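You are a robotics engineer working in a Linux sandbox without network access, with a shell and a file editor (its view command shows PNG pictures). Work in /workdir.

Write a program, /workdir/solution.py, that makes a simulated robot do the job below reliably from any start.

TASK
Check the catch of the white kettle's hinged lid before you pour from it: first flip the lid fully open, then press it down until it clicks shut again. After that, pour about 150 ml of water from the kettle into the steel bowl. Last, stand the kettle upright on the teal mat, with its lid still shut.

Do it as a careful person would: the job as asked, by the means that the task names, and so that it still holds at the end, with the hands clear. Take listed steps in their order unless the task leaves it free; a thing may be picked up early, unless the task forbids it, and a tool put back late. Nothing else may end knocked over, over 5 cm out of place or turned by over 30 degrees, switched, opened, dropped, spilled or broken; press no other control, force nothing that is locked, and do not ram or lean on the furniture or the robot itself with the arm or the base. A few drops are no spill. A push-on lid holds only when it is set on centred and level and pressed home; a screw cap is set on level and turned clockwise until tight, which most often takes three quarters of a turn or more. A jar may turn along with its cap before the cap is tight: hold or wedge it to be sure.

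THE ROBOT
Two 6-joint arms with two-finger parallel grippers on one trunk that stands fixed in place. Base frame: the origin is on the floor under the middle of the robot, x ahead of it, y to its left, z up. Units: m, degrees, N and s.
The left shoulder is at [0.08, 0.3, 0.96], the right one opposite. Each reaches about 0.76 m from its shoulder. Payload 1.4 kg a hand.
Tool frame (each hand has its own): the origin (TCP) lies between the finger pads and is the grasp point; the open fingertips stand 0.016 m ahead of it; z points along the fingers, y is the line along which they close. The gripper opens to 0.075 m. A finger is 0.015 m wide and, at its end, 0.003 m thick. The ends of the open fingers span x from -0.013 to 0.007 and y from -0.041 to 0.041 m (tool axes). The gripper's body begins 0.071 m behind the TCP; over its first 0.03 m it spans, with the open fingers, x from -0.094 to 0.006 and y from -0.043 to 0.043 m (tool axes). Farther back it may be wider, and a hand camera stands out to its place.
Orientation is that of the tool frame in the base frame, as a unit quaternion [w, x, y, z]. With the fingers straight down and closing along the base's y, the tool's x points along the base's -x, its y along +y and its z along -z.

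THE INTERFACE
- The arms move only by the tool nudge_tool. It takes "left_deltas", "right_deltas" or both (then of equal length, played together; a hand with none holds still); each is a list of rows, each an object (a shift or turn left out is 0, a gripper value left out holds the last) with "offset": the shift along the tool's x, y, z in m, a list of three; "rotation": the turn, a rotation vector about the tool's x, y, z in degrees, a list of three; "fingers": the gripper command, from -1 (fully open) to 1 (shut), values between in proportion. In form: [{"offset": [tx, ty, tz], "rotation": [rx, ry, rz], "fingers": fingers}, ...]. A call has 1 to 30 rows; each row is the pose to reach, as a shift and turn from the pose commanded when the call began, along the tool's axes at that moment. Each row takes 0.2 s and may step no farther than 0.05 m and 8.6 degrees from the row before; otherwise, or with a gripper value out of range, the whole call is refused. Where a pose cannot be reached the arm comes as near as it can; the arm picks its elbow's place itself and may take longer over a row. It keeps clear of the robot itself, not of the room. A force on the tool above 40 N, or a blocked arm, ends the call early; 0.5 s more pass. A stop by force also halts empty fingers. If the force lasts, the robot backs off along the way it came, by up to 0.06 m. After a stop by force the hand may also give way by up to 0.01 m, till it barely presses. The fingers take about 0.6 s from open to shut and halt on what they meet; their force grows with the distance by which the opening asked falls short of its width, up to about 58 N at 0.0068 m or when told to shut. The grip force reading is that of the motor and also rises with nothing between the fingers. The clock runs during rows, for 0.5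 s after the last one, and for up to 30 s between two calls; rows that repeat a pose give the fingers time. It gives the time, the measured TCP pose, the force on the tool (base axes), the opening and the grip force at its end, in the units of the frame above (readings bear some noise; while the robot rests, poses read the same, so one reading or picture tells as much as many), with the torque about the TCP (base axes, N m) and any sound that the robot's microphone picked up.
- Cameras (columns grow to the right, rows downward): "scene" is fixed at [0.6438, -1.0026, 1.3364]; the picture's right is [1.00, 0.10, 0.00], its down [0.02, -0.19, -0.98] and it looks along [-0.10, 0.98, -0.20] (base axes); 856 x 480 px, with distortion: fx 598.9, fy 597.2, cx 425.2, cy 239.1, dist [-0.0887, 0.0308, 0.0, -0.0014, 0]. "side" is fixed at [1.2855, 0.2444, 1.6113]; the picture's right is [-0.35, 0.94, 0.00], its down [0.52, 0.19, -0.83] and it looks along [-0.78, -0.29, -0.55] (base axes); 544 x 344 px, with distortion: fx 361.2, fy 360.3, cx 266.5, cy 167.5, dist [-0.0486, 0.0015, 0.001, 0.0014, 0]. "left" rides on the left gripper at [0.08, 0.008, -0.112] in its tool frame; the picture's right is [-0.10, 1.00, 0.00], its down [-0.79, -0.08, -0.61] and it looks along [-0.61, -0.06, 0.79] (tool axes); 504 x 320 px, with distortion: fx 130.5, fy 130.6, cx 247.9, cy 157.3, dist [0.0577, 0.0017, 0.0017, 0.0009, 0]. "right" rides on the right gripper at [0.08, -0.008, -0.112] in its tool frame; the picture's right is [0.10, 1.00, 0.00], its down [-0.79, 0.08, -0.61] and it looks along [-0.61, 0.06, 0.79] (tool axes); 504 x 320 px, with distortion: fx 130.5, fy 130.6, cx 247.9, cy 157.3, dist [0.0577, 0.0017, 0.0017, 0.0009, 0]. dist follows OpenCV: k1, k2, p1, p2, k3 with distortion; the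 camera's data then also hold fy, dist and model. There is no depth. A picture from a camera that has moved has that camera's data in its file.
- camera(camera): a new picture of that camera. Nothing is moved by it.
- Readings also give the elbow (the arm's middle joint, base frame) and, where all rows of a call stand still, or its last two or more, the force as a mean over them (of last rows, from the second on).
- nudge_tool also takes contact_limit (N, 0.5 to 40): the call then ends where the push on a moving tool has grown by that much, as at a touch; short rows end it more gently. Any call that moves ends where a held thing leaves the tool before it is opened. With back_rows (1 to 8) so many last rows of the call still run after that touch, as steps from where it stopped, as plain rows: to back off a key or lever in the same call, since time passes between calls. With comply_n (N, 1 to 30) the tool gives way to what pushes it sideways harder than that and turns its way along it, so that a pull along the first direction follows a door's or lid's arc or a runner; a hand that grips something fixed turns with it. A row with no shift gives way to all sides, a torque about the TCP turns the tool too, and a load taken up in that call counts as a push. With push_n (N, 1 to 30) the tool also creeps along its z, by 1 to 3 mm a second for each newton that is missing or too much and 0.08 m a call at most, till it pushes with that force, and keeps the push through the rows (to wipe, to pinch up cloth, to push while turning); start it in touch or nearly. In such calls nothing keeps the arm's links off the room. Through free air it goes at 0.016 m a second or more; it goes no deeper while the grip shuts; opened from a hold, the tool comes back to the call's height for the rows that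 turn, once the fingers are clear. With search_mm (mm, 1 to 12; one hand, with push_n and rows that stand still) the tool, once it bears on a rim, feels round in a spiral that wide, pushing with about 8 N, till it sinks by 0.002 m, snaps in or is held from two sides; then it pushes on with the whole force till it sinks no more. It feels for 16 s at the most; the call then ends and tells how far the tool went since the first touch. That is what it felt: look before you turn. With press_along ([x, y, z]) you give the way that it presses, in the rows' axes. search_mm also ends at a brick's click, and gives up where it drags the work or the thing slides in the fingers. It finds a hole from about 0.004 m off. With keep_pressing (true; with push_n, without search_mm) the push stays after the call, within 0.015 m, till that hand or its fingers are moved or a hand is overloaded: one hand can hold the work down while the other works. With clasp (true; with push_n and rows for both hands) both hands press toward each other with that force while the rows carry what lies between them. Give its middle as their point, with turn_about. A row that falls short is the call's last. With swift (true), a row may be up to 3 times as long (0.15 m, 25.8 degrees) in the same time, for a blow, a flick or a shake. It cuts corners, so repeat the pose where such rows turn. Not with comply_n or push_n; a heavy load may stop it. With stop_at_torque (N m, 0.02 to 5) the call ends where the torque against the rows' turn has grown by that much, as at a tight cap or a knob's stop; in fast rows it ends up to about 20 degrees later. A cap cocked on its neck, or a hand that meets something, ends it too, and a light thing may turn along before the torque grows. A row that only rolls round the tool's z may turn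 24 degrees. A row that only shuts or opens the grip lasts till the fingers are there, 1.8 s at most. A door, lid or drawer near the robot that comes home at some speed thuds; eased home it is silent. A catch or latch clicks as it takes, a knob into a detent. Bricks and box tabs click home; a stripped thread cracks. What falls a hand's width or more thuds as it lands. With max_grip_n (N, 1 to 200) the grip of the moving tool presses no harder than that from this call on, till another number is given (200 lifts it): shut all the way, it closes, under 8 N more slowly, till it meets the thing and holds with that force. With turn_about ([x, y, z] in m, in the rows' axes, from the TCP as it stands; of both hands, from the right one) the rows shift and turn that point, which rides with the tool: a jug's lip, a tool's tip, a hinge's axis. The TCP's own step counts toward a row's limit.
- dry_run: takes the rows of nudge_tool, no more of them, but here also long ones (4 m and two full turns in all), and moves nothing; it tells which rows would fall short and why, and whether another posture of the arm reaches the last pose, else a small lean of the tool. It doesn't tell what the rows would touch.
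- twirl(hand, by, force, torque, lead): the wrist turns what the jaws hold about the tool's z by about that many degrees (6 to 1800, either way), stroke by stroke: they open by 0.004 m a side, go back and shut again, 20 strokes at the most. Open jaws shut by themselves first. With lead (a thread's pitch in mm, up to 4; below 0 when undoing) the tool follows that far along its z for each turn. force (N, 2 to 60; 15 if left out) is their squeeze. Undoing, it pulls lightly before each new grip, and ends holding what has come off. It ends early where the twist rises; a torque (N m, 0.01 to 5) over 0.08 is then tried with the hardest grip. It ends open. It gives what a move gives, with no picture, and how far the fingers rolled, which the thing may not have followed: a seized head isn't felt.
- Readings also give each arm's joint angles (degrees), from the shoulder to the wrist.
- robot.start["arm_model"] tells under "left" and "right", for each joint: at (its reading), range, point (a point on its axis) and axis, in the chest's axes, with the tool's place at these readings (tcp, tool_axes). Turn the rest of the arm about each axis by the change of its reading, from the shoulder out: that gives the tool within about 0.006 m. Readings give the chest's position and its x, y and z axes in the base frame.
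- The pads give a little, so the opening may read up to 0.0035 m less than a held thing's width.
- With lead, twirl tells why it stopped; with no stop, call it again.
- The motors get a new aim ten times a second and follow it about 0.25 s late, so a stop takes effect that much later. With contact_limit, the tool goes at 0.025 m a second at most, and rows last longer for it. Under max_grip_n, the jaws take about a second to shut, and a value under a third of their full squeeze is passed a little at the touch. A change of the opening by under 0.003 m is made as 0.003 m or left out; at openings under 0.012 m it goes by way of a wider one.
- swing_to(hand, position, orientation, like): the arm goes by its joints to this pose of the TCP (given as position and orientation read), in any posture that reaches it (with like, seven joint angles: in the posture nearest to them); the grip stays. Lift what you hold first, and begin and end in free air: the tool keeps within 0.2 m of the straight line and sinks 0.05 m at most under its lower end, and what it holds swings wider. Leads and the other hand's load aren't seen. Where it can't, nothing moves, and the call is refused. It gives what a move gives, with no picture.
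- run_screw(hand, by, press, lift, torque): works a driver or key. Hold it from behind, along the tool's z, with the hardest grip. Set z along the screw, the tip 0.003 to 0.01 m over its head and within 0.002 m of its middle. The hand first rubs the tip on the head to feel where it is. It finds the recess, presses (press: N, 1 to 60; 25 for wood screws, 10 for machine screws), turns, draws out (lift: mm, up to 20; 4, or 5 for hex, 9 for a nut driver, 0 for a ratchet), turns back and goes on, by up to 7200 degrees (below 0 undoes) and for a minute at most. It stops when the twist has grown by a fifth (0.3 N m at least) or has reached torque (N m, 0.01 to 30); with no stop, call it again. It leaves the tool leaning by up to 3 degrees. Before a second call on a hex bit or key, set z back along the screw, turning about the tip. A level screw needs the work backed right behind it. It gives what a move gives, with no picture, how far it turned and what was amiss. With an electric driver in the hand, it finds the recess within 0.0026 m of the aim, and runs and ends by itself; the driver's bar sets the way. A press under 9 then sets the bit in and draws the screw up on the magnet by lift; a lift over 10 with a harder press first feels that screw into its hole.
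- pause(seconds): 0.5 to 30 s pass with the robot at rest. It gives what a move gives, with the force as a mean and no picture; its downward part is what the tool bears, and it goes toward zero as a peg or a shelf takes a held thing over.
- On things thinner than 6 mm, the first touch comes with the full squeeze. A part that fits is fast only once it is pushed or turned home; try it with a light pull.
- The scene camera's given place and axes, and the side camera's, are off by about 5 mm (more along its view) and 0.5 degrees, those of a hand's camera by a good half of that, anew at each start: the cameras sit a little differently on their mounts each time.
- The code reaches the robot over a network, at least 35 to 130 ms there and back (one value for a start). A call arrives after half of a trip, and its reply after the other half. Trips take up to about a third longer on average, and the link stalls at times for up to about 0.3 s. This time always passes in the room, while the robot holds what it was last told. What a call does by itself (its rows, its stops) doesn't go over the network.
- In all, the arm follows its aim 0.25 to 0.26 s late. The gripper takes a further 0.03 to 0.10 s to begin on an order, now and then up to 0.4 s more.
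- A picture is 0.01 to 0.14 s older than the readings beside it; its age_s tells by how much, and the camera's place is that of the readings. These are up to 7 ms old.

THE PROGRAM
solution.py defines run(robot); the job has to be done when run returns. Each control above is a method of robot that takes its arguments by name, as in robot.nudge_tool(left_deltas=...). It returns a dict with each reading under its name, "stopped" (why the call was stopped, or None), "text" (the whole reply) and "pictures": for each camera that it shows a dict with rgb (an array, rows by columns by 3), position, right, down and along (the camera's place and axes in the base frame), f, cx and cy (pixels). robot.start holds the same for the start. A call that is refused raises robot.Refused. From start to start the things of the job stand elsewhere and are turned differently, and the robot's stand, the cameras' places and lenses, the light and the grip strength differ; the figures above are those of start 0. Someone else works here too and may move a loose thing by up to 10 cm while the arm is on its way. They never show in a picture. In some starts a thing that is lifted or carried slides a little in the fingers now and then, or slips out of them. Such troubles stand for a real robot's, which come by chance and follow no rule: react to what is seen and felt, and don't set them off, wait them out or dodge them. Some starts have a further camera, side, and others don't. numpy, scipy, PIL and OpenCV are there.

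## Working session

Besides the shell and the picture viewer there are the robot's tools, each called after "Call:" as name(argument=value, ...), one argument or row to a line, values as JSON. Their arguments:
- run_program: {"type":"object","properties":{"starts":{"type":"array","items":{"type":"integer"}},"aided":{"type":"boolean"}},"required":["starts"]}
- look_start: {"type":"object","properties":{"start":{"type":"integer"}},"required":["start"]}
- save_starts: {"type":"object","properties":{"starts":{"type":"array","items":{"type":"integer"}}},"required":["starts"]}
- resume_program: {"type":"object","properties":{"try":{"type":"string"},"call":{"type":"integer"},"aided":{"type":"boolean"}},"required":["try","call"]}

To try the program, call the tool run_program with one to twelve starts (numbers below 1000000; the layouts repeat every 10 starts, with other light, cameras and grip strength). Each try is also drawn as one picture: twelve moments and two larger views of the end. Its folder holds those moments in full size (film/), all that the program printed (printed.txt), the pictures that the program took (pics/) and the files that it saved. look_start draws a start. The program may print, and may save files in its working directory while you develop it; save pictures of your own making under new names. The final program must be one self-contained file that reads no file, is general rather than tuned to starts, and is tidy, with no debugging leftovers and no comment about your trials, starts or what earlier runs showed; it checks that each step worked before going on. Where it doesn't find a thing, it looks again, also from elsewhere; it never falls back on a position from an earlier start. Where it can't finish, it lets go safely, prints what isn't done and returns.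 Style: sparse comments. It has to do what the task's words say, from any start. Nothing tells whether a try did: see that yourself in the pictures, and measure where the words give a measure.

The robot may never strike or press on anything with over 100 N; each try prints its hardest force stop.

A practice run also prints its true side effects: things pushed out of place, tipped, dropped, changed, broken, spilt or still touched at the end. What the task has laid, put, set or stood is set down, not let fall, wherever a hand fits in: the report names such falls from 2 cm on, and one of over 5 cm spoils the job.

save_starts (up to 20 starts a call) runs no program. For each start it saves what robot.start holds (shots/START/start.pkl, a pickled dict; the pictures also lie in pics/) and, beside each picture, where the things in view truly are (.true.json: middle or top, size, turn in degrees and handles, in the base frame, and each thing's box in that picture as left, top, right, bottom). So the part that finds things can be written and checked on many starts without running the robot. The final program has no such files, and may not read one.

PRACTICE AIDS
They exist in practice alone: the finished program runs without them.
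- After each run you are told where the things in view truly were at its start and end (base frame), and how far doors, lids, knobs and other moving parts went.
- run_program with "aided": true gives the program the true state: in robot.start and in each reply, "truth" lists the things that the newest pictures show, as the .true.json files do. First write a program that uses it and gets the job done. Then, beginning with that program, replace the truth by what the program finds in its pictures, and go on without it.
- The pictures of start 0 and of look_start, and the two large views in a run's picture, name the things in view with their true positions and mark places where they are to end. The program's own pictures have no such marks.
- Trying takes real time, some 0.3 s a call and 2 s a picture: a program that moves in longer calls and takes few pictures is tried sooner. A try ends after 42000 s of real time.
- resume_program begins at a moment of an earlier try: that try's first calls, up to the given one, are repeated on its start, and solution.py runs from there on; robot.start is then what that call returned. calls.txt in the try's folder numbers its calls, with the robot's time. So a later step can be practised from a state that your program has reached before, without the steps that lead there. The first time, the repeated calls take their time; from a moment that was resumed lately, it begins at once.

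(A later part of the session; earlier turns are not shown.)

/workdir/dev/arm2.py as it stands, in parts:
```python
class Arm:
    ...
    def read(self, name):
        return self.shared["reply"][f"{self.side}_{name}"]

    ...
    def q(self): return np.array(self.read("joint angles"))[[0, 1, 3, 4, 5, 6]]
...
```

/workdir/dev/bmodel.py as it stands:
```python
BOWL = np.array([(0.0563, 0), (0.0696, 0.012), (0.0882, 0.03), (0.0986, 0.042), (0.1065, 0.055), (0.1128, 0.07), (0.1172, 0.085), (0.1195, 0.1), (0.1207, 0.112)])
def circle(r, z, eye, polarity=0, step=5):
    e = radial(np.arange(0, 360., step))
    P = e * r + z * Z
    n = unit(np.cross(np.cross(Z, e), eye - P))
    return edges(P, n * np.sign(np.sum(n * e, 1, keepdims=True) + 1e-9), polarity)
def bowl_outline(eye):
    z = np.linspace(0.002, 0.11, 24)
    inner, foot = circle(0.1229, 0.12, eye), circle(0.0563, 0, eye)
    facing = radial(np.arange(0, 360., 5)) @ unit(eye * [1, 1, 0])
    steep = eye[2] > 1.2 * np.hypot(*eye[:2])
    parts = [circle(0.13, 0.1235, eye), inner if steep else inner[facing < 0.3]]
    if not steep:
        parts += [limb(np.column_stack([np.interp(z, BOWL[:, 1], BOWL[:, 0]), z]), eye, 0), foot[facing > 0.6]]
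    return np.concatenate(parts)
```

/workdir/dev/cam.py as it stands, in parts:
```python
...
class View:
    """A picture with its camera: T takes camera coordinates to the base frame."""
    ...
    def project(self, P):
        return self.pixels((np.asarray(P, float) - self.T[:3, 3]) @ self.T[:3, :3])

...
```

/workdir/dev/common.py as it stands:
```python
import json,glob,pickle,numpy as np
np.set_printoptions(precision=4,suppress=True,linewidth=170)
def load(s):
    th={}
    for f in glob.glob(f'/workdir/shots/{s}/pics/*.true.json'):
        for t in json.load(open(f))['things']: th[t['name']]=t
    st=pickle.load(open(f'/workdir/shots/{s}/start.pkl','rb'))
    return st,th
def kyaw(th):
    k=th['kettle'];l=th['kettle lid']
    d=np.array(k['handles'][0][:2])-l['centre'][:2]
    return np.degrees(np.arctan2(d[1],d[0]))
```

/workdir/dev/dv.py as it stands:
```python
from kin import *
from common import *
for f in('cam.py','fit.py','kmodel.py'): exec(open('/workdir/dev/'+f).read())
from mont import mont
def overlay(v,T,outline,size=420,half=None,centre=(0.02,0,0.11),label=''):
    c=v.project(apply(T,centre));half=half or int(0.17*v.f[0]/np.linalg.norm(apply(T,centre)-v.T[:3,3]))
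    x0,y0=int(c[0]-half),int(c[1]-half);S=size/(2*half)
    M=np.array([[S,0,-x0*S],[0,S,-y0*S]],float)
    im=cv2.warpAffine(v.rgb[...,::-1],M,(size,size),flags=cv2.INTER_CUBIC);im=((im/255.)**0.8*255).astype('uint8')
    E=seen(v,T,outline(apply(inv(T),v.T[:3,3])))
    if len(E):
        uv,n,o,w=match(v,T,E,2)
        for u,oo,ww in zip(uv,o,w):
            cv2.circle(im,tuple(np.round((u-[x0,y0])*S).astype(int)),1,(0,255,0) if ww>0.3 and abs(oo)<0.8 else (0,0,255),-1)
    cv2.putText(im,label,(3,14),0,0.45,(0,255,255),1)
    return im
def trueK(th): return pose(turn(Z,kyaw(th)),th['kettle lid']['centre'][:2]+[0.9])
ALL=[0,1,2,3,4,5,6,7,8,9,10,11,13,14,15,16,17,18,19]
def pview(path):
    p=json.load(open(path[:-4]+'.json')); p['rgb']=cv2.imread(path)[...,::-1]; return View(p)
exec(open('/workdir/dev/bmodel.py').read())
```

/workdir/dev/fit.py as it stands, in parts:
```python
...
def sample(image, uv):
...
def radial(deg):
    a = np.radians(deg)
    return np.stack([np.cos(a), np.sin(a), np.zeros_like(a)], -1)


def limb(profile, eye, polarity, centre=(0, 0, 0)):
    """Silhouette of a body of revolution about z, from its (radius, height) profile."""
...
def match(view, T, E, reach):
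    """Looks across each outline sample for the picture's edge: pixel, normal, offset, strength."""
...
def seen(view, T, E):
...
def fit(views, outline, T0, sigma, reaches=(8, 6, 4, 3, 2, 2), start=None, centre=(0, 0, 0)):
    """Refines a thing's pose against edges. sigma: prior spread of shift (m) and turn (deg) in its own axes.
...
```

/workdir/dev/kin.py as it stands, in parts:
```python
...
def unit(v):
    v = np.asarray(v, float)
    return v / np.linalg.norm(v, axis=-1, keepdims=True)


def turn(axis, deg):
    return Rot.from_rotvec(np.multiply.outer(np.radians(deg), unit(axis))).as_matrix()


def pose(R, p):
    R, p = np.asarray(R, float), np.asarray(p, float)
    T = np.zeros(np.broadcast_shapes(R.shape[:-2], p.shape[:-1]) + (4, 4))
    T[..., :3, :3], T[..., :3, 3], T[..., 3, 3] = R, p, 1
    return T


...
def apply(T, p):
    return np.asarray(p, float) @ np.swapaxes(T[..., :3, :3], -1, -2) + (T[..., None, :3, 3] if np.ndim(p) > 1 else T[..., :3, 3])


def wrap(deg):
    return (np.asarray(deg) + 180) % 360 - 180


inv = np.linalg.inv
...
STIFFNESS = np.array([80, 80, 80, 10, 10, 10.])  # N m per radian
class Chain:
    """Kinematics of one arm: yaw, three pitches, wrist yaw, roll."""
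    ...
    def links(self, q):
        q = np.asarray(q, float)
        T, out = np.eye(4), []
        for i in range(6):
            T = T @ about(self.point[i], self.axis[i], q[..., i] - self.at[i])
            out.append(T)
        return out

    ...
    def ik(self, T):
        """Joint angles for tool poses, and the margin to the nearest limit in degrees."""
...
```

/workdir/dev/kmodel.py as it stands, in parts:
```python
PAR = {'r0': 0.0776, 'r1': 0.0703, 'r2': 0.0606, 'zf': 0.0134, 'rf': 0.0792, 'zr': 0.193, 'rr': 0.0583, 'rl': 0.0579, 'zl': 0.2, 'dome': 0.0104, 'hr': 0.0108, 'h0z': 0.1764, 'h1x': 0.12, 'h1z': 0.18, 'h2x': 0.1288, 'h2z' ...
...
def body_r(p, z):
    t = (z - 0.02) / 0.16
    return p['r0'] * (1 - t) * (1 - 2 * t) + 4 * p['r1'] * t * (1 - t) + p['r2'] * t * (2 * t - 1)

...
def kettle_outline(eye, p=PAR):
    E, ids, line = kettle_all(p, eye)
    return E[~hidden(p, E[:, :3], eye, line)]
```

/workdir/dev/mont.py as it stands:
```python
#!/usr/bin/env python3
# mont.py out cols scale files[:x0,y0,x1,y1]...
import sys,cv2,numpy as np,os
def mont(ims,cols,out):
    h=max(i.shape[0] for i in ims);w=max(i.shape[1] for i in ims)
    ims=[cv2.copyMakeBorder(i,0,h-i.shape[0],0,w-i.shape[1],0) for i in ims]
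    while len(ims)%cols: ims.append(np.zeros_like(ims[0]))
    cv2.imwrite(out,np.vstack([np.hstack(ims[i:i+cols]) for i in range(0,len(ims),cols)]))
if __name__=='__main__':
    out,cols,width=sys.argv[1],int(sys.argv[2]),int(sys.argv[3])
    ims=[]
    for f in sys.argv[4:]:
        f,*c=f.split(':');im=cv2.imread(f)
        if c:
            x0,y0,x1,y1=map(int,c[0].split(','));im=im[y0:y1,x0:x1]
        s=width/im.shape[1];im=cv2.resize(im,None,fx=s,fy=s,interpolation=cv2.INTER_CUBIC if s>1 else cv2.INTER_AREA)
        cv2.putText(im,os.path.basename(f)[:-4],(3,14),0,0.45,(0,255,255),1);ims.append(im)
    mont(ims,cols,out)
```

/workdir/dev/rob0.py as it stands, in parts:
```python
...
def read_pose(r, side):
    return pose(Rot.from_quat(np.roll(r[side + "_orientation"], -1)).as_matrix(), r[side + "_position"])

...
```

```bash
cd /workdir; cut -c1-200 runs/022_start2/printed.txt; cd dev;  python3 t_water.py 0.546,-0.155 $(ls ../runs/022_start2/pics/*_left.png | tail -1)
```

```text
70.0 95.4 [12.63 12.23 12.16 13.71 14.03 13.59 13.56] 10.398 [33.1  0.4 82.4 -9.2 78.5 74.2]
   look  0.57 52 K [0.4227 0.0758 1.1052] up [ 0.4765 -0.8026  0.3588] tool in K [ 0.1253 -0.0142  0.0936] z [-0.0024 -0.9713 -0.2377]
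71.0 101.9 [12.52 12.14 11.94 13.53 14.26 13.87 14.18] 10.598 [32.6  0.3 82.5 -9.5 77.9 75.4]
72.0 108.0 [12.1  11.94 12.02 13.76 13.66 14.05 13.84] 10.523 [32.1  0.3 82.7 -9.9 77.3 76.5]
73.0 114.0 [11.93 12.27 11.82 13.63 14.03 14.22 14.35] 10.787 [ 31.6   0.2  82.9 -10.2  76.8  77.7]
   look  0.51 52 K [0.4209 0.0725 1.1089] up [ 0.4967 -0.8121  0.3063] tool in K [ 0.1256 -0.01    0.0923] z [ 0.0275 -0.9721 -0.233 ]
74.0 120.1 [12.21 12.45 12.27 13.32 13.83 13.74 14.  ] 10.71 [ 31.    0.2  83.  -10.6  76.2  78.8]
75.0 126.2 [11.82 12.15 12.24 13.72 13.61 13.83 13.65] 10.582 [ 30.5   0.2  83.2 -10.9  75.6  80. ]
76.0 132.2 [12.16 11.93 11.82 13.52 14.02 13.5  13.99] 10.527 [ 30.    0.1  83.4 -11.3  75.   81.1]
   look  0.54 51 K [0.4191 0.0703 1.1173] up [ 0.5213 -0.8162  0.2493] tool in K [ 0.1261 -0.0066  0.092 ] z [ 0.0665 -0.9747 -0.2135]
77.0 138.3 [11.49 12.17 12.08 12.85 13.68 13.84 13.9 ] 10.702 [ 29.4   0.1  83.6 -11.7  74.4  82.3]
78.0 144.3 [12.37 11.94 12.05 13.23 13.72 13.5  13.21] 10.371 [ 28.9   0.1  83.8 -12.1  73.9  83.4]
79.0 150.3 [12.35 11.95 12.09 13.46 13.71 13.85 13.67] 10.633 [ 28.3   0.1  84.  -12.5  73.3  84.6]
   look  0.46 51 K [0.4171 0.0672 1.1257] up [ 0.5566 -0.8071  0.1969] tool in K [ 0.1264 -0.006   0.0927] z [ 0.0708 -0.9818 -0.1759]
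80.0 156.6 [12.   11.67 11.39 12.98 13.79 13.62 13.82] 10.497 [ 27.8   0.   84.2 -12.9  72.7  85.8]
81.0 162.6 [11.7  11.41 11.57 13.29 13.66 13.57 13.93] 10.508 [ 27.2   0.   84.4 -13.3  72.2  87. ]
82.0 168.6 [11.76 12.14 11.61 13.07 13.22 13.48 13.17] 10.516 [ 26.7   0.   84.7 -13.7  71.6  88.2]
   look  0.45 51 K [0.4142 0.0618 1.1322] up [ 0.5968 -0.7876  0.1534] tool in K [ 0.1257 -0.0116  0.094 ] z [ 0.037  -0.9901 -0.1357]
83.0 174.7 [11.54 11.22 11.94 13.15 13.12 13.21 13.15] 10.359 [ 26.1   0.1  84.9 -14.1  71.1  89.4]
84.0 180.8 [10.93 11.5  10.93 12.81 12.9  12.61 13.05] 10.139 [ 25.6   0.1  84.7 -14.2  70.5  90.6]
85.0 187.0 [11.07 11.43 11.05 12.68 12.97 13.06 12.73] 10.209 [ 25.    0.2  84.6 -14.4  70.   91.8]
   look  0.61 51 K [0.4144 0.0589 1.1416] up [ 0.6085 -0.7875  0.0975] tool in K [ 0.1257 -0.0136  0.0942] z [ 0.0158 -0.992  -0.1255]
86.0 193.1 [10.89 11.17 11.   12.6  13.14 12.82 12.99] 10.24 [ 24.5   0.3  84.4 -14.5  69.5  93. ]
87.0 199.1 [11.85 11.43 11.43 12.8  12.92 12.75 12.81] 10.375 [ 23.9   0.4  84.3 -14.7  69.   94.2]
88.0 205.1 [10.96 10.76 11.25 12.72 13.21 13.18 12.59] 10.255 [ 23.4   0.5  84.2 -14.8  68.4  95.4]
   look  0.55 51 K [0.4152 0.0558 1.1531] up [ 0.6098 -0.7911  0.0477] tool in K [ 0.1258 -0.0138  0.0946] z [ 0.0141 -0.9923 -0.1231]
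89.0 211.2 [10.83 10.89 10.83 12.71 12.66 12.44 12.36] 10.043 [ 22.8   0.6  84.1 -15.   67.9  96.6]
90.0 217.2 [10.51 10.85 10.56 11.65 12.48 12.59 12.39] 10.11 [ 22.3   0.7  84.  -15.2  67.4  97.8]
91.0 223.2 [10.62 10.22 10.47 11.84 11.97 12.17 12.46] 9.969 [ 21.7   0.8  83.9 -15.4  66.9  99.1]
   look  0.53 51 K [0.4149 0.0518 1.1655] up [ 0.6146 -0.7888 -0.0097] tool in K [ 0.1261 -0.0138  0.0943] z [ 0.0134 -0.9919 -0.1262]
92.0 229.3 [10.36 10.52 10.09 11.22 11.71 12.11 11.26] 9.607 [ 21.1   0.9  83.8 -15.6  66.5 100.3]
93.0 235.6 [10.22 10.08  9.89 11.77 11.32 11.58 11.76] 9.619 [ 20.6   1.1  83.7 -15.8  66.  101.5]
94.0 241.6 [ 9.47  9.74  9.53 11.1  11.56 11.11 11.01] 9.198 [ 20.    1.2  83.7 -16.1  65.5 102.8]
   look  0.56 50 K [0.4171 0.0486 1.1827] up [ 0.6176 -0.7847 -0.0533] tool in K [ 0.126  -0.0138  0.0943] z [ 0.0124 -0.9919 -0.1265]
95.0 247.7 [ 9.88 10.02 10.01 10.96 11.17 10.7  11.23] 9.415 [ 19.5   1.3  83.6 -16.3  65.1 104. ]
96.0 253.9 [ 9.06  9.47  9.17 10.29 11.14 10.65 11.07] 9.162 [ 18.9   1.5  83.6 -16.6  64.6 105.3]
97.0 260.0 [ 8.95  9.42  9.02 10.37 10.21 10.5  10.52] 9.025 [ 18.4   1.6  83.6 -16.9  64.2 106.5]
   look  0.56 50 K [0.4166 0.0433 1.1974] up [ 0.6215 -0.7755 -0.1109] tool in K [ 0.1257 -0.0137  0.094 ] z [ 0.0136 -0.992  -0.1259]
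[10.35 10.22 10.71 12.11 12.03 12.38 12.3 ] 8.985
[10.46 10.53 10.1  11.87 12.27 11.77 12.22] 8.772
[11.08 10.91 10.51 12.05 12.31 12.28 11.83] 8.892
   look  0.6 51 K [0.4147 0.07   1.1213] up [ 0.5584 -0.7518  0.3507] tool in K [ 0.1256 -0.0138  0.0943] z [ 0.0147 -0.9918 -0.1267]
look     318.0 l err [ 4.  1. 10.] [-0.3  1.4 -4.1  1.9  0.1 -0.0] lag [-0.29  1.29 -3.88  1.83  0.11 -0.04] F [2.4, -3.2, 2.7] M [0.05, 0.08, 0.02] gap 0.075 lid -0.0 [0.325, -0.74, 1.267] yaw 38.0 t
../runs/022_start2/pics/451_left.png 0.5660701813413778 230 [ 0.5389 -0.1706  0.9192] [-0.004   0.0794  0.9968]
```

View /tmp/m.png

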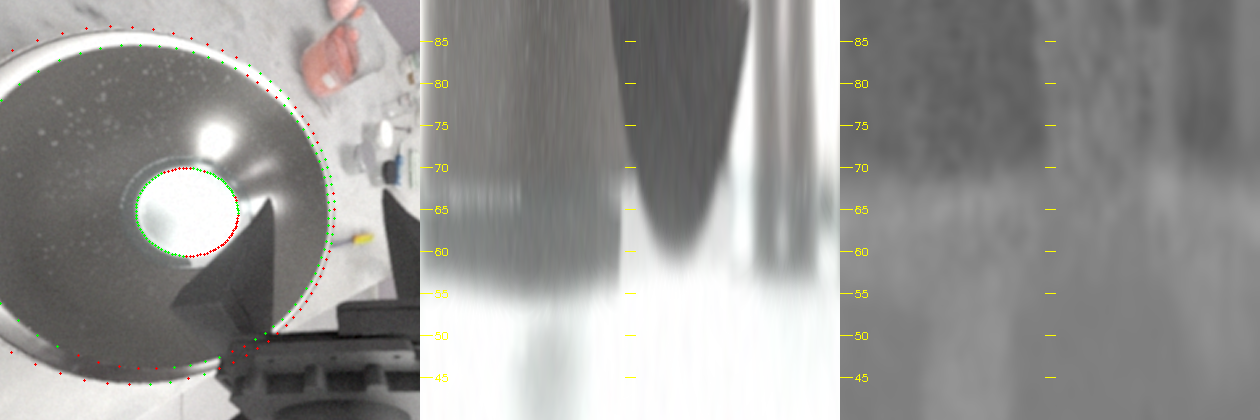

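```bash
cd /workdir; for d in runs/*; do echo $d $(stat -c '%w | %y' $d | cut -c6-19,44-57) $(tail -1 $d/calls.txt); done; ls -l --time-style=full-iso runs/022_start2 runs/022_start2/pics | head -50 | cut -c24-; ls -l --time-style=full-iso dev/e*.py | cut -c24-
```

```text
runs/002_start2 12-30 13:44:5512-30 13:45:13 12 10.9 s pause
runs/003_start0 12-30 13:46:4812-30 13:47:30 29 34.0 s camera
runs/004_start2 12-30 13:50:3212-30 13:51:28 50 32.7 s camera
runs/005_start2 12-30 13:53:0512-30 13:54:24 51 43.6 s nudge_tool
runs/005_start32 12-30 13:53:0612-30 13:54:29 53 44.1 s nudge_tool
runs/006_start4 12-30 13:55:3212-30 13:58:37 114 88.5 s camera
runs/007_start4 12-30 13:59:1512-30 13:59:20
runs/008_start4 12-30 13:59:3912-30 13:59:51 11 10.3 s nudge_tool
runs/009_start4 12-30 14:00:2012-30 14:00:25
runs/010_start4 12-30 14:01:0212-30 14:03:57 91 72.5 s nudge_tool
runs/011_start4 12-30 14:05:0012-30 14:07:45 94 71.3 s camera
runs/012_start7 12-30 14:09:5212-30 14:12:04 66 67.0 s nudge_tool
runs/013_start2 12-30 14:20:2812-30 14:41:22 97 175.1 s camera
runs/014_start2 12-30 17:59:5612-30 18:00:47 25 26.8 s nudge_tool
runs/015_start2 12-30 18:12:3812-30 18:13:59 53 69.2 s nudge_tool
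runs/016_start2 12-30 18:15:3612-30 18:16:32 25 49.2 s nudge_tool
runs/017_start2 12-30 18:16:5612-30 18:18:07 53 49.7 s pause
runs/018_start2 12-30 18:19:5012-30 18:21:53 99 83.2 s pause
runs/019_start2 12-30 18:22:2012-30 19:04:59 382 326.2 s camera
runs/020_start2 12-30 20:36:1212-30 21:19:16 175 137.2 s camera
runs/021_start2 12-30 21:22:0812-30 22:30:06 219 173.8 s camera
runs/022_start2 12-30 22:40:2512-31 01:25:12 410 318.1 s camera


t    8335 1970-01-01 00:00:00.000000000 +0000 calls.txt
t    4096 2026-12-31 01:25:12.407557172 +0000 film
t 1183217 1970-01-01 00:00:00.000000000 +0000 film.png
t  563267 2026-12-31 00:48:48.059477336 +0000 log.pkl
t    4096 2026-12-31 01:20:10.288370704 +0000 pics
t    4623 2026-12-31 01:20:10.307546130 +0000 printed.txt
t 5342732 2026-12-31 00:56:38.703494537 +0000 shots.pkl
t   29218 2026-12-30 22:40:25.631808994 +0000 solution.py



t    273 1970-01-01 00:00:00.000000000 +0000 135_right.json
t 178421 1970-01-01 00:00:00.000000000 +0000 135_right.png
t    275 1970-01-01 00:00:00.000000000 +0000 163_right.json
t 176624 1970-01-01 00:00:00.000000000 +0000 163_right.png
t    273 1970-01-01 00:00:00.000000000 +0000 191_right.json
t 177623 1970-01-01 00:00:00.000000000 +0000 191_right.png
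t    274 1970-01-01 00:00:00.000000000 +0000 218_right.json
t 177788 1970-01-01 00:00:00.000000000 +0000 218_right.png
t    275 1970-01-01 00:00:00.000000000 +0000 245_right.json
t 176934 1970-01-01 00:00:00.000000000 +0000 245_right.png
t    276 1970-01-01 00:00:00.000000000 +0000 272_right.json
t 176735 1970-01-01 00:00:00.000000000 +0000 272_right.png
t    275 1970-01-01 00:00:00.000000000 +0000 299_right.json
t 176554 1970-01-01 00:00:00.000000000 +0000 299_right.png
t    276 1970-01-01 00:00:00.000000000 +0000 326_right.json
t 175944 1970-01-01 00:00:00.000000000 +0000 326_right.png
t    273 1970-01-01 00:00:00.000000000 +0000 352_right.json
t 176616 1970-01-01 00:00:00.000000000 +0000 352_right.png
t    274 1970-01-01 00:00:00.000000000 +0000 379_right.json
t 176595 1970-01-01 00:00:00.000000000 +0000 379_right.png
t    274 1970-01-01 00:00:00.000000000 +0000 409_right.json
t 177588 1970-01-01 00:00:00.000000000 +0000 409_right.png
t    279 1970-01-01 00:00:00.000000000 +0000 451_left.json
t 243764 1970-01-01 00:00:00.000000000 +0000 451_left.png
t  933 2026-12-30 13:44:22.293215768 +0000 dev/e1.py
t  970 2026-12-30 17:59:04.830578838 +0000 dev/e10.py
t 1193 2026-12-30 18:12:30.347821255 +0000 dev/e11.py
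t 1221 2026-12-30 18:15:30.736134283 +0000 dev/e12.py
t  999 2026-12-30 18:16:49.494617751 +0000 dev/e13.py
t 1610 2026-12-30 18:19:43.622624115 +0000 dev/e14.py
t 1758 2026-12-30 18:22:14.183773476 +0000 dev/e15.py
t 1556 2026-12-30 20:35:51.321331927 +0000 dev/e16.py
t 1022 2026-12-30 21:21:55.146611211 +0000 dev/e17.py
t 2047 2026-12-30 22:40:12.872644564 +0000 dev/e18.py
t  780 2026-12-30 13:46:33.222940194 +0000 dev/e2.py
t 1077 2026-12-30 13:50:12.479244335 +0000 dev/e3.py
t  728 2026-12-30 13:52:48.512010915 +0000 dev/e4.py
t  804 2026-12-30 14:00:48.403553871 +0000 dev/e5.py
t  517 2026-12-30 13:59:01.903647979 +0000 dev/e6.py
t  287 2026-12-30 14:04:24.102064199 +0000 dev/e7.py
t 1177 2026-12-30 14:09:34.880173851 +0000 dev/e8.py
t 1578 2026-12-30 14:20:10.911563131 +0000 dev/e9.pytail: cannot open 'runs/007_start4/calls.txt' for reading: No such file or directory
tail: cannot open 'runs/009_start4/calls.txt' for reading: No such file or directory
```

```bash
cd /workdir
cd runs/022_start2/pics; python3 /workdir/dev/mont.py /tmp/m.png 2 660 135_right.png 299_right.png 352_right.png 379_right.png 409_right.png 451_left.png
```

```text
(no output)
```

View /tmp/m.png

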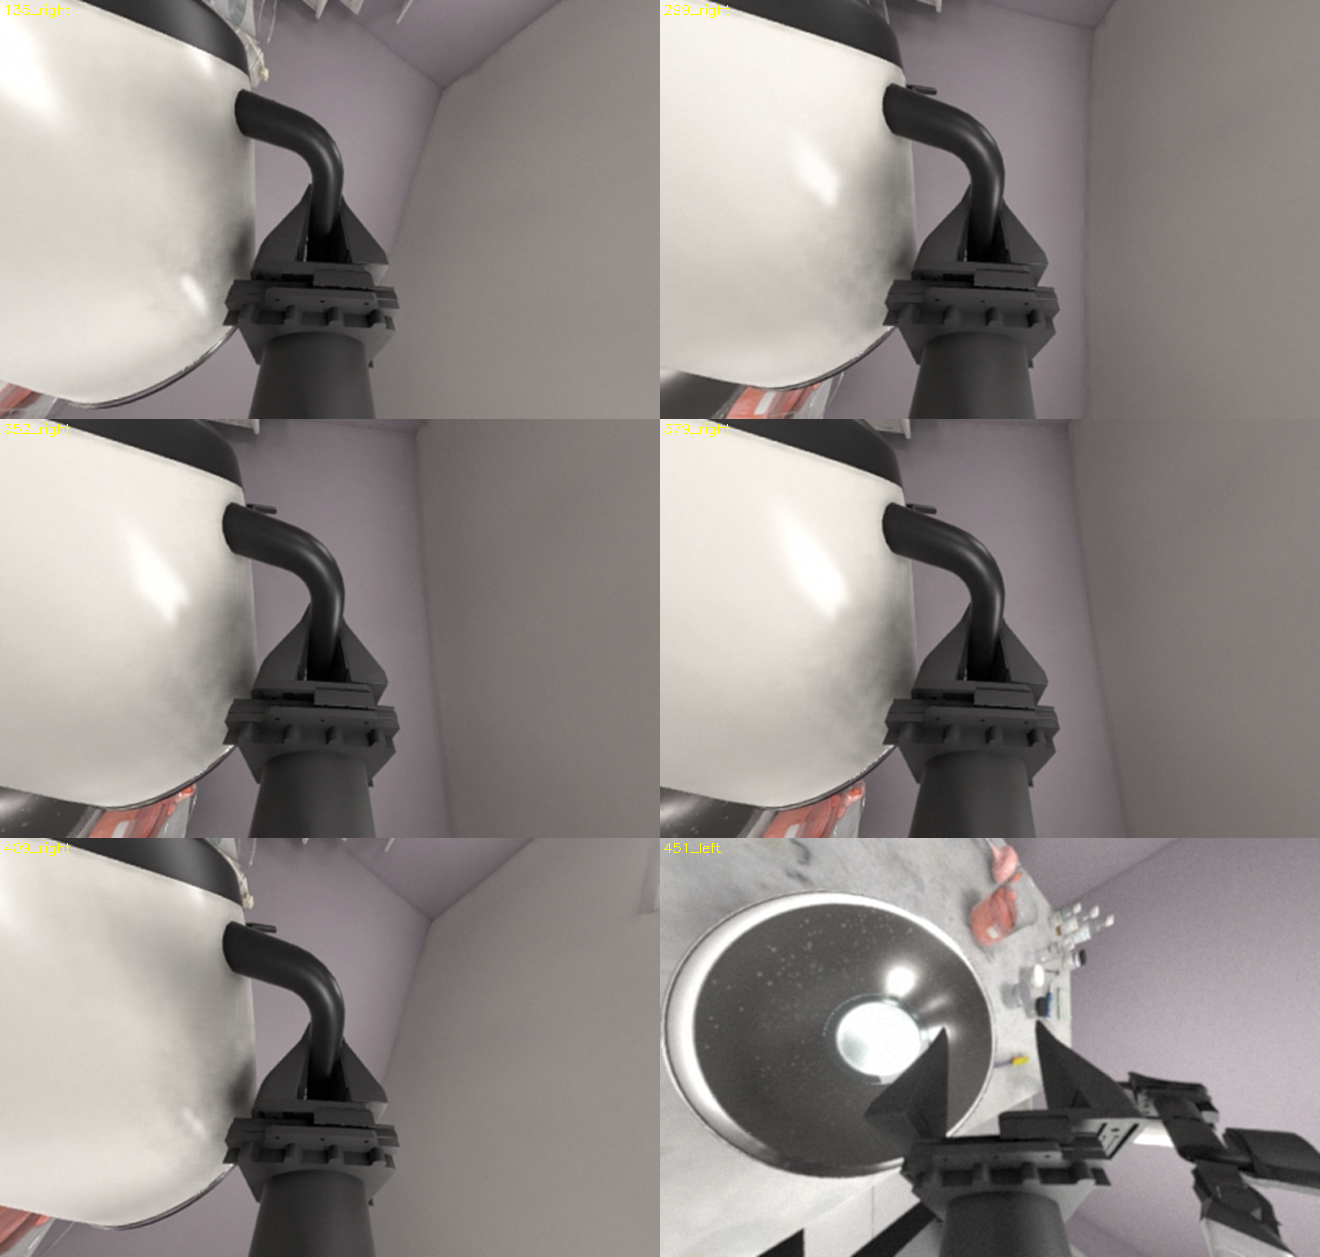

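```bash
cd /workdir/dev; cat > t_log.py <<'EOF'
from kin import *
from common import *
exec(open('rob0.py').read())
st,th=load(2); c=Chain(st,'right')
log=pickle.load(open('../runs/022_start2/log.pkl','rb'))
print(log[0]['r']['text'])
rows=[]
for e in log:
    r=e['r']; q=np.array(r['right_joint angles'])[[0,1,3,4,5,6]]; T=read_pose(r,'right'); links=c.links(q)
    J=np.array([np.r_[np.cross(L[:3,:3]@a,T[:3,3]-apply(L,o)),L[:3,:3]@a] for L,a,o in zip(links,c.axis,c.point)])
    tau=J@np.r_[r['right_wrist_force'],r['right_moment']]
    qc=c.ik(e['cmd'])[0]; qi=c.ik(T)[0]
    rows.append(np.r_[e['t'],e['a'],r['time_s'],qc[3],q[3],qi[3],qi[3]-qc[3],np.degrees(tau[3]/10),(qi-qc)[[1,2,4,5]],np.degrees(tau/STIFFNESS)[[1,2,4,5]]])
rows=np.array(rows); np.set_printoptions(precision=2,linewidth=200)
print(rows[:28]); d=rows[:,6]-rows[:,7]; print('lag-tau',d.mean(),d.std())
for k in (6,7):
    m=rows[:91,k].reshape(-1,7); print(k,m.mean(0),(m-m.mean(1,keepdims=True)).std(0))
EOF
python3 t_log.py; grep weigh ../runs/018_start2/printed.txt ../runs/019_start2/printed.txt | cut -c1-170
```

```text
time_s: 90.9
left_position: [0.2835, 0.383, 1.2174]
left_orientation: [0.49, -0.149, 0.854, 0.086]
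left_wrist_force: [0.8, 1.2, 0.0]
left_moment: [0.02, 0.02, -0.02]
left_finger_gap: 0.075
left_grip_force: 0.0
left_joint angles: [-20.9, -30.4, 0.0, 85.6, 65.1, 89.1, -0.5]
left_elbow: [-0.0459, 0.2589, 1.188]
right_position: [0.4517, 0.0438, 1.2477]
right_orientation: [0.348, 0.187, 0.713, 0.579]
right_wrist_force: [4.8, 4.1, -5.5]
right_moment: [0.29, -0.01, -0.02]
right_finger_gap: 0.0206
right_grip_force: 50.4
right_joint angles: [33.2, 5.1, 0.0, 85.3, 4.7, 78.9, 72.7]
right_elbow: [0.096, -0.2761, 1.2229]
chest position: [0.0001, -0.0002, 0.9601]
chest axes: [[1.0, 0.0, -0.0002], [0.0, 1.0, 0.0], [0.0002, 0.0, 1.0]]
[[ 70.     1.2   90.9   -8.03   4.7    4.61  12.63   5.     4.69   3.     0.48  -1.54   3.12   1.85   2.11  -0.07]
 [ 70.     1.6   91.6   -7.63   4.7    4.6   12.23  12.68   4.69   3.13   0.4   -1.51   3.64   3.47   0.26  -1.3 ]
 [ 70.     2.    92.4   -7.23   5.2    4.93  12.16   5.21   4.58   3.32   0.35  -1.5    3.87   2.11   3.88   0.01]
 [ 70.     0.    93.2   -9.23   4.4    4.48  13.71   2.48   4.61   3.06   0.39  -1.45   3.61   1.48   4.64   0.31]
 [ 70.    -1.2   93.9  -10.43   3.7    3.61  14.03   7.36   4.54   3.21   0.5   -1.4    3.56   2.31   2.48  -0.59]
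 [ 70.    -1.6   94.7  -10.83   2.7    2.77  13.6    5.84   4.55   3.17   0.46  -1.41   3.08   1.83   1.97   0.73]
 [ 70.    -2.    95.4  -11.23   2.4    2.34  13.57   3.83   4.54   3.24   0.39  -1.36   2.88   1.42   3.53   0.51]
 [ 71.     1.2   97.2   -8.36   4.3    4.16  12.52  11.33   4.53   3.22   0.67  -1.63   4.18   3.4    1.53  -1.65]
 [ 71.     1.6   98.    -7.96   4.2    4.18  12.14   6.38   4.52   3.2    0.66  -1.63   3.73   2.3    3.    -0.89]
 [ 71.     2.    98.7   -7.56   4.5    4.39  11.95   7.21   4.56   3.21   0.61  -1.53   3.46   2.39   2.09  -0.66]
 [ 71.     0.    99.5   -9.56   4.1    3.97  13.53  11.22   4.51   3.32   0.48  -1.49   3.44   3.1    0.93  -1.17]
 [ 71.    -1.2  100.3  -10.76   3.5    3.5   14.26  13.63   4.57   3.19   0.63  -1.52   4.     3.68   0.24  -1.5 ]
 [ 71.    -1.6  101.2  -11.16   2.7    2.72  13.87  10.18   4.52   3.2    0.61  -1.61   4.01   2.96   2.36  -0.77]
 [ 71.    -2.   101.9  -11.56   2.7    2.63  14.18  14.66   4.46   3.26   0.6   -1.58   4.91   4.18   1.09  -2.16]
 [ 72.     1.2  103.5   -8.7    3.5    3.41  12.11   8.97   4.56   3.16   0.27  -1.86   3.78   2.8    2.29  -1.35]
 [ 72.     1.6  104.2   -8.3    3.6    3.64  11.94   7.13   4.5    3.16   0.44  -1.63   3.79   2.5    2.48  -1.18]
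 [ 72.     2.   104.9   -7.9    4.1    4.12  12.02   7.44   4.55   3.12   0.37  -1.67   3.68   2.53   2.62  -1.14]
 [ 72.     0.   105.7   -9.9    3.8    3.86  13.76   5.02   4.51   3.1    0.54  -1.65   3.15   1.77   3.54  -0.25]
 [ 72.    -1.2  106.5  -11.1    2.5    2.56  13.66   7.9    4.55   3.07   0.49  -1.65   3.32   2.38   1.99  -0.55]
 [ 72.    -1.6  107.2  -11.5    2.6    2.56  14.06  12.22   4.55   3.08   0.51  -1.64   4.24   3.49   1.62  -1.59]
 [ 72.    -2.   108.   -11.9    2.     1.94  13.84   8.85   4.5    3.26   0.38  -1.6    3.7    2.66   1.61  -0.67]
 [ 73.     1.2  109.5   -9.05   2.9    2.88  11.93   4.86   4.51   3.27   0.25  -1.86   3.46   1.91   1.99  -0.81]
 [ 73.     1.6  110.2   -8.65   3.6    3.63  12.27  11.54   4.52   3.23   0.22  -1.86   4.13   3.38   1.1   -1.57]
 [ 73.     2.   111.    -8.25   3.6    3.58  11.82   7.5    4.51   3.28   0.26  -1.86   3.58   2.47   2.16  -1.06]
 [ 73.     0.   111.7  -10.25   3.4    3.39  13.63  10.97   4.52   3.32   0.31  -1.76   3.36   2.96   0.58  -1.15]
 [ 73.    -1.2  112.5  -11.45   2.6    2.59  14.03   4.21   4.45   3.29   0.19  -1.74   3.41   1.66   3.37  -0.27]
 [ 73.    -1.6  113.3  -11.85   2.3    2.37  14.22   9.9    4.53   3.2    0.25  -1.77   3.55   2.81   1.92  -0.91]
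 [ 73.    -2.   114.   -12.25   2.2    2.1   14.35  12.63   4.51   3.28   0.18  -1.81   4.19   3.5    1.42  -1.64]]
lag-tau 1.5040850134445831 3.6526458216735027
6 [12.08 12.03 11.93 13.39 13.79 13.75 13.79] [0.26 0.21 0.2  0.2  0.16 0.18 0.27]
7 [9.03 9.51 8.45 9.34 8.55 9.83 9.96] [3.19 2.99 2.07 3.49 2.97 1.61 2.34]
../runs/018_start2/printed.txt:  print('      weigh', np.round(m / per, 2)[1:4], 'lag4', round(m[3], 3), 'fric', round((out[1][3] - out[0][3]) / 2, 2), 'per', round(per[3
../runs/018_start2/printed.txt:      weigh [12.03 12.53 10.32] lag4 13.612 fric 0.36 per 1.319 q [51.9 41.9 67.   3.5 49.4 -4.4]
../runs/018_start2/printed.txt:      weigh [ 8.93 10.35 10.22] lag4 9.43 fric 0.25 per 0.923 q [ 50.6   8.9  83.9  12.9 108.9   9.3]
../runs/018_start2/printed.txt:      weigh [13.59  9.77 10.96] lag4 12.275 fric 0.81 per 1.12 q [44.1  8.  81.7 12.  92.5 50. ]
../runs/018_start2/printed.txt:      weigh [13.5  10.44 10.95] lag4 12.452 fric 0.57 per 1.137 q [44.   7.7 81.8 11.4 92.5 49.9]
../runs/018_start2/printed.txt:      weigh [13.25 10.58 10.97] lag4 12.518 fric 0.31 per 1.141 q [44.   7.7 81.8 11.2 92.5 49.9]
../runs/019_start2/printed.txt:      weigh 10.813 [11.328 10.299] lag [ 0.12  4.49  3.45 12.4  -0.46  1.9 ] fric -0.49
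../runs/019_start2/printed.txt:      weigh 10.593 [11.196  9.989] lag [ 0.07  4.46  3.36 12.2  -0.49  1.95] fric -0.59
../runs/019_start2/printed.txt:      weigh 10.748 [11.91   9.587] lag [-0.06  3.04  3.62 12.52 -0.41  2.01] fric -1.16
../runs/019_start2/printed.txt:      weigh 10.808 [11.476 10.14 ] lag [-0.03  3.05  3.56 12.59 -0.36  1.85] fric -0.65
../runs/019_start2/printed.txt:      weigh 10.775 [11.508 10.042] lag [-0.24  2.98  3.84 12.55 -0.94  1.89] fric -0.7
../runs/019_start2/printed.txt:      weigh 10.615 [11.292  9.937] lag [-0.12  3.    3.74 12.4  -0.62  1.75] fric -0.67
../runs/019_start2/printed.txt:      weigh 10.87 [11.632 10.107] lag [-0.09  3.03  3.67 12.65 -0.49  1.89] fric -0.75
../runs/019_start2/printed.txt:      weigh 10.673 [11.417  9.929] lag [-0.09  3.02  3.74 12.45 -0.54  1.71] fric -0.74
```

```bash
cd /workdir/dev
cat > find.py <<'EOF'


def search(view, outline, places, count=6):
    """The best few places for a round, upright thing, by the edges that its outline would lie on."""
    eye = view.T[:3, 3] - places
    reach = np.median(np.linalg.norm(eye[:, :2], axis=1))
    E = outline(np.array([reach, 0, eye[0, 2]]))
    R = turn(Z, np.degrees(np.arctan2(eye[:, 1], eye[:, 0])))
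    P, D = apply(pose(R, places), E[:, :3]), E[:, 3:6] @ np.swapaxes(R, 1, 2)
    uv = view.project(P)
    n = unit(view.project(P + 1e-4 * D) - uv + 1e-12)
    soft = np.log(cv2.GaussianBlur(view.gray, (0, 0), 1.8) + 0.15)
    slope = sample(np.dstack([cv2.Sobel(soft, -1, 1, 0), cv2.Sobel(soft, -1, 0, 1)]) / 8, uv)
    g = np.sum(slope * n, -1)
    g = np.where(E[:, 6] == 0, np.abs(g), g * E[:, 6]) - 0.7 * np.abs(np.sum(slope * n[..., ::-1] * [1, -1], -1))
    inside = np.all((uv > 0) & (uv < [view.w, view.h]), -1) & ((P - view.T[:3, 3]) @ view.T[:3, 2] > 0.05)
    score = np.mean(np.clip(g / np.where(E[:, 6] == 0, 0.03, 0.08), -0.3, 1) * inside, 1)
    best = []
    for _ in range(count):
        best.append(places[np.argmax(score)])
        score[np.linalg.norm(places - best[-1], axis=1) < 0.04] = -1
    return best


def kettle_round(eye):
    z = np.linspace(0.025, 0.165, 10)
    near = radial(np.arange(0, 360., 6)) @ unit(eye * [1, 1, 0]) > 0.25
    flip = lambda E: E * [1, 1, 1, -1, -1, -1, 1]
    return np.concatenate([limb(np.column_stack([body_r(PAR, z), z]), eye, 0), circle(PAR['rf'], 0, eye, 1, 6)[near][::2],
                           circle(PAR['r0'], PAR['zf'], eye, -1, 6)[near][::2], circle(PAR['rr'], PAR['zr'], eye, 1, 6)[near],
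                           circle(0.056, 0.202, eye, 1, 6)[~near][::2]])


PLACES = np.array([(x, y, 0.9) for x in np.arange(0.3, 0.9, 0.008) for y in np.arange(-0.6, 0.55, 0.008)])
LOOSE = [0.02, 0.02, 0.002, 0.3, 0.3, 0.01]


def kettle_at(view, place):
    T = fit([view], kettle_round, pose(np.eye(3), place), LOOSE, (6, 4, 3))[0]
    eye, scores = view.T[:3, 3], []
    for yaw in range(0, 360, 6):
        K = T @ pose(turn(Z, yaw), [0, 0, 0])
        E = seen(view, K, kettle_outline(apply(inv(K), eye)))
        if len(E):
            _, _, offset, strength = match(view, K, E, 3)
            scores.append((np.sum(strength * np.exp(-0.5 * (offset / 1.5) ** 2) - 0.35), yaw))
    K = T @ pose(turn(Z, max(scores, default=(0, 0))[1]), [0, 0, 0])
    return fit([view], kettle_outline, K, LOOSE[:5] + [8], (3, 2, 2))
EOF
echo "exec(open('/workdir/dev/find.py').read())" >> dv.py
cat > t_find.py <<'EOF'
from dv import *
import time
for s in ALL:
    st,th=load(s); K=trueK(th); B=np.array(th['steel mixing bowl']['centre'][:2])
    for cam in ('scene','side'):
        v=View(st['pictures'][cam]); t0=time.time()
        c=search(v,kettle_round,PLACES,4); t1=time.time()
        f=[fit([v],kettle_round,pose(np.eye(3),p),LOOSE,(6,4,3,2)) for p in c]
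        i=int(np.argmax([x[1] for x in f])); T,q,n=kettle_at(v,f[i][0][:3,3]); t2=time.time()
        yaw=np.degrees(np.arctan2(T[1,0],T[0,0]))
        cb=search(v,bowl_outline,PLACES,4); fb=[fit([v],bowl_outline,pose(np.eye(3),p),LOOSE,(6,4,3,2)) for p in cb]; j=int(np.argmax([x[1] for x in fb]))
        print(s,cam,'K',i,np.round([x[1] for x in f],2),round(q,2),n,np.round((T-K)[:3,3]*1000),round(float(wrap(yaw-kyaw(th)))),'| B',j,np.round([x[1] for x in fb],2),np.round((fb[j][0][:2,3]-B)*1000),round(t1-t0,2),round(t2-t1,2))
EOF
python3 t_find.py
```

```text
0 scene K 0 [0.36 0.23 0.26 0.24] 0.45 261 [-18.  36.   1.] -3 | B 0 [0.49 0.26 0.25 0.26] [-11.  10.] 0.42 0.25
0 side K 0 [0.63 0.19 0.16 0.13] 0.69 203 [-19.  -1.   0.] 0 | B 1 [0.68 0.69 0.19 0.32] [-13.  -4.] 0.26 0.24
1 scene K 0 [0.64 0.16 0.28 0.3 ] 0.61 171 [-6. 16.  0.] -155 | B 0 [0.79 0.2  0.19 0.24] [-0.  9.] 0.23 0.23
1 side K 0 [0.59 0.16 0.16 0.19] 0.59 214 [-4.  2.  1.] -1 | B 0 [0.75 0.18 0.16 0.15] [-2. -2.] 0.24 0.22
2 scene K 0 [0.51 0.18 0.23 0.16] 0.61 215 [ 6. -4. -2.] -1 | B 0 [0.75 0.16 0.16 0.11] [ 1. -1.] 0.27 0.26
2 side K 0 [0.6  0.28 0.26 0.15] 0.62 163 [-8.  8.  1.] -8 | B 0 [0.63 0.27 0.25 0.55] [-12.   2.] 0.23 0.23
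3 scene K 0 [0.71 0.22 0.18 0.23] 0.61 206 [12. -1.  1.] 18 | B 0 [0.79 0.25 0.2  0.18] [ 9. -2.] 0.24 0.23
3 side K 0 [0.53 0.17 0.2  0.17] 0.49 193 [ 1. -0.  1.] 1 | B 0 [0.73 0.11 0.16 0.17] [-4. -1.] 0.24 0.24
4 scene K 0 [0.55 0.21 0.38 0.24] 0.61 227 [-34.  20.   1.] -6 | B 0 [0.49 0.37 0.23 0.23] [-31.  11.] 0.24 0.25
4 side K 0 [0.64 0.18 0.17 0.16] 0.65 241 [0. 6. 1.] 0 | B 0 [0.65 0.1  0.2  0.16] [-1.  1.] 0.24 0.25
5 scene K 0 [0.66 0.16 0.28 0.26] 0.73 225 [-8. -6.  1.] 1 | B 0 [0.89 0.26 0.27 0.28] [-5. -5.] 0.24 0.25
5 side K 0 [0.61 0.2  0.16 0.16] 0.65 170 [ 5. -3. -0.] 0 | B 0 [0.8  0.19 0.26 0.19] [ 5. -2.] 0.24 0.23
6 scene K 0 [0.69 0.26 0.36 0.14] 0.81 210 [-17.   7.  -1.] 1 | B 0 [0.81 0.36 0.24 0.2 ] [-12.   1.] 0.25 0.22
6 side K 0 [0.74 0.23 0.17 0.33] 0.76 181 [ 4. -5.  0.] 1 | B 0 [0.62 0.2  0.22 0.27] [  7. -10.] 0.23 0.23
7 scene K 0 [0.61 0.28 0.19 0.22] 0.64 216 [-1. 10. -0.] 0 | B 0 [0.71 0.21 0.15 0.19] [3. 1.] 0.24 0.22
7 side K 0 [0.73 0.36 0.3  0.27] 0.8 203 [-2. -7. -2.] 1 | B 0 [0.54 0.24 0.16 0.25] [-3. -9.] 0.23 0.23
8 scene K 0 [0.48 0.21 0.21 0.24] 0.56 215 [-25.  22.   1.] -2 | B 0 [0.49 0.3  0.2  0.2 ] [-16.   7.] 0.23 0.22
8 side K 0 [0.74 0.22 0.26 0.2 ] 0.71 180 [ 1. -6.  0.] 0 | B 0 [0.53 0.53 0.18 0.22] [  2. -12.] 0.21 0.22
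9 scene K 0 [0.57 0.28 0.28 0.14] 0.52 225 [8. 6. 0.] 0 | B 0 [0.79 0.22 0.13 0.26] [9. 2.] 0.24 0.24
9 side K 0 [0.81 0.24 0.21 0.36] 0.86 214 [ 2.  2. -1.] 1 | B 0 [0.6  0.33 0.3  0.25] [-0. -0.] 0.24 0.23
10 scene K 0 [0.37 0.23 0.2  0.21] 0.44 254 [ 4. 28.  2.] -4 | B 0 [0.5  0.29 0.19 0.27] [4. 4.] 0.23 0.24
10 side K 0 [0.72 0.17 0.19 0.22] 0.74 214 [-5. -3.  0.] 0 | B 0 [0.64 0.2  0.17 0.15] [-0. -1.] 0.24 0.24
11 scene K 0 [0.55 0.2  0.14 0.17] 0.66 217 [-3.  2.  2.] 0 | B 1 [0.68 0.7  0.2  0.16] [-3. -3.] 0.23 0.24
11 side K 0 [0.72 0.23 0.19 0.19] 0.78 230 [-4.  9. -1.] 0 | B 0 [0.72 0.24 0.28 0.22] [-1.  5.] 0.22 0.22
13 scene K 2 [0.63 0.16 0.65 0.15] 0.57 206 [-2.  2.  1.] 18 | B 0 [0.83 0.18 0.13 0.16] [-4. -0.] 0.23 0.25
13 side K 0 [0.8  0.28 0.23 0.2 ] 0.78 216 [ 7. 13.  0.] 0 | B 0 [0.58 0.21 0.27 0.23] [5. 7.] 0.22 0.23
14 scene K 0 [0.6  0.19 0.25 0.16] 0.66 216 [2. 7. 0.] 2 | B 0 [0.72 0.25 0.24 0.21] [5. 4.] 0.23 0.23
14 side K 0 [0.73 0.28 0.23 0.21] 0.7 204 [8. 9. 0.] 0 | B 0 [0.56 0.21 0.2  0.24] [7. 3.] 0.23 0.24
15 scene K 0 [0.46 0.2  0.18 0.2 ] 0.63 236 [-14.  -9.   3.] 0 | B 0 [0.55 0.53 0.17 0.23] [-16. -13.] 0.23 0.24
15 side K 0 [0.71 0.2  0.26 0.2 ] 0.69 187 [-3. -4.  0.] 0 | B 0 [0.62 0.25 0.21 0.24] [-3. -2.] 0.22 0.22
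16 scene K 0 [0.66 0.24 0.16 0.13] 0.81 213 [-4.  4. -3.] 1 | B 0 [0.75 0.28 0.19 0.17] [-4. -2.] 0.24 0.23
16 side K 0 [0.57 0.16 0.17 0.19] 0.55 213 [1. 1. 1.] 1 | B 0 [0.7  0.12 0.17 0.19] [ 4. -3.] 0.23 0.21
17 scene K 0 [0.69 0.16 0.2  0.15] 0.67 225 [-10. -12.  -0.] 2 | B 0 [0.81 0.16 0.23 0.2 ] [ -1. -14.] 0.23 0.26
17 side K 0 [0.51 0.33 0.17 0.27] 0.54 182 [ 1. -8.  0.] 0 | B 0 [0.62 0.19 0.19 0.18] [  1. -15.] 0.23 0.23
18 scene K 0 [0.52 0.26 0.2  0.2 ] 0.62 216 [-20.  28.   2.] -1 | B 0 [0.44 0.22 0.21 0.2 ] [-17.  10.] 0.23 0.22
18 side K 0 [0.73 0.26 0.26 0.24] 0.68 185 [-10.   6.  -0.] 0 | B 0 [0.54 0.53 0.25 0.24] [-10.   8.] 0.23 0.23
19 scene K 0 [0.61 0.18 0.18 0.18] 0.62 218 [1. 7. 2.] 0 | B 0 [0.63 0.16 0.19 0.19] [1. 1.] 0.22 0.23
19 side K 0 [0.68 0.19 0.17 0.21] 0.69 194 [1. 4. 0.] 0 | B 0 [0.63 0.17 0.2  0.2 ] [-2.  5.] 0.23 0.21
```

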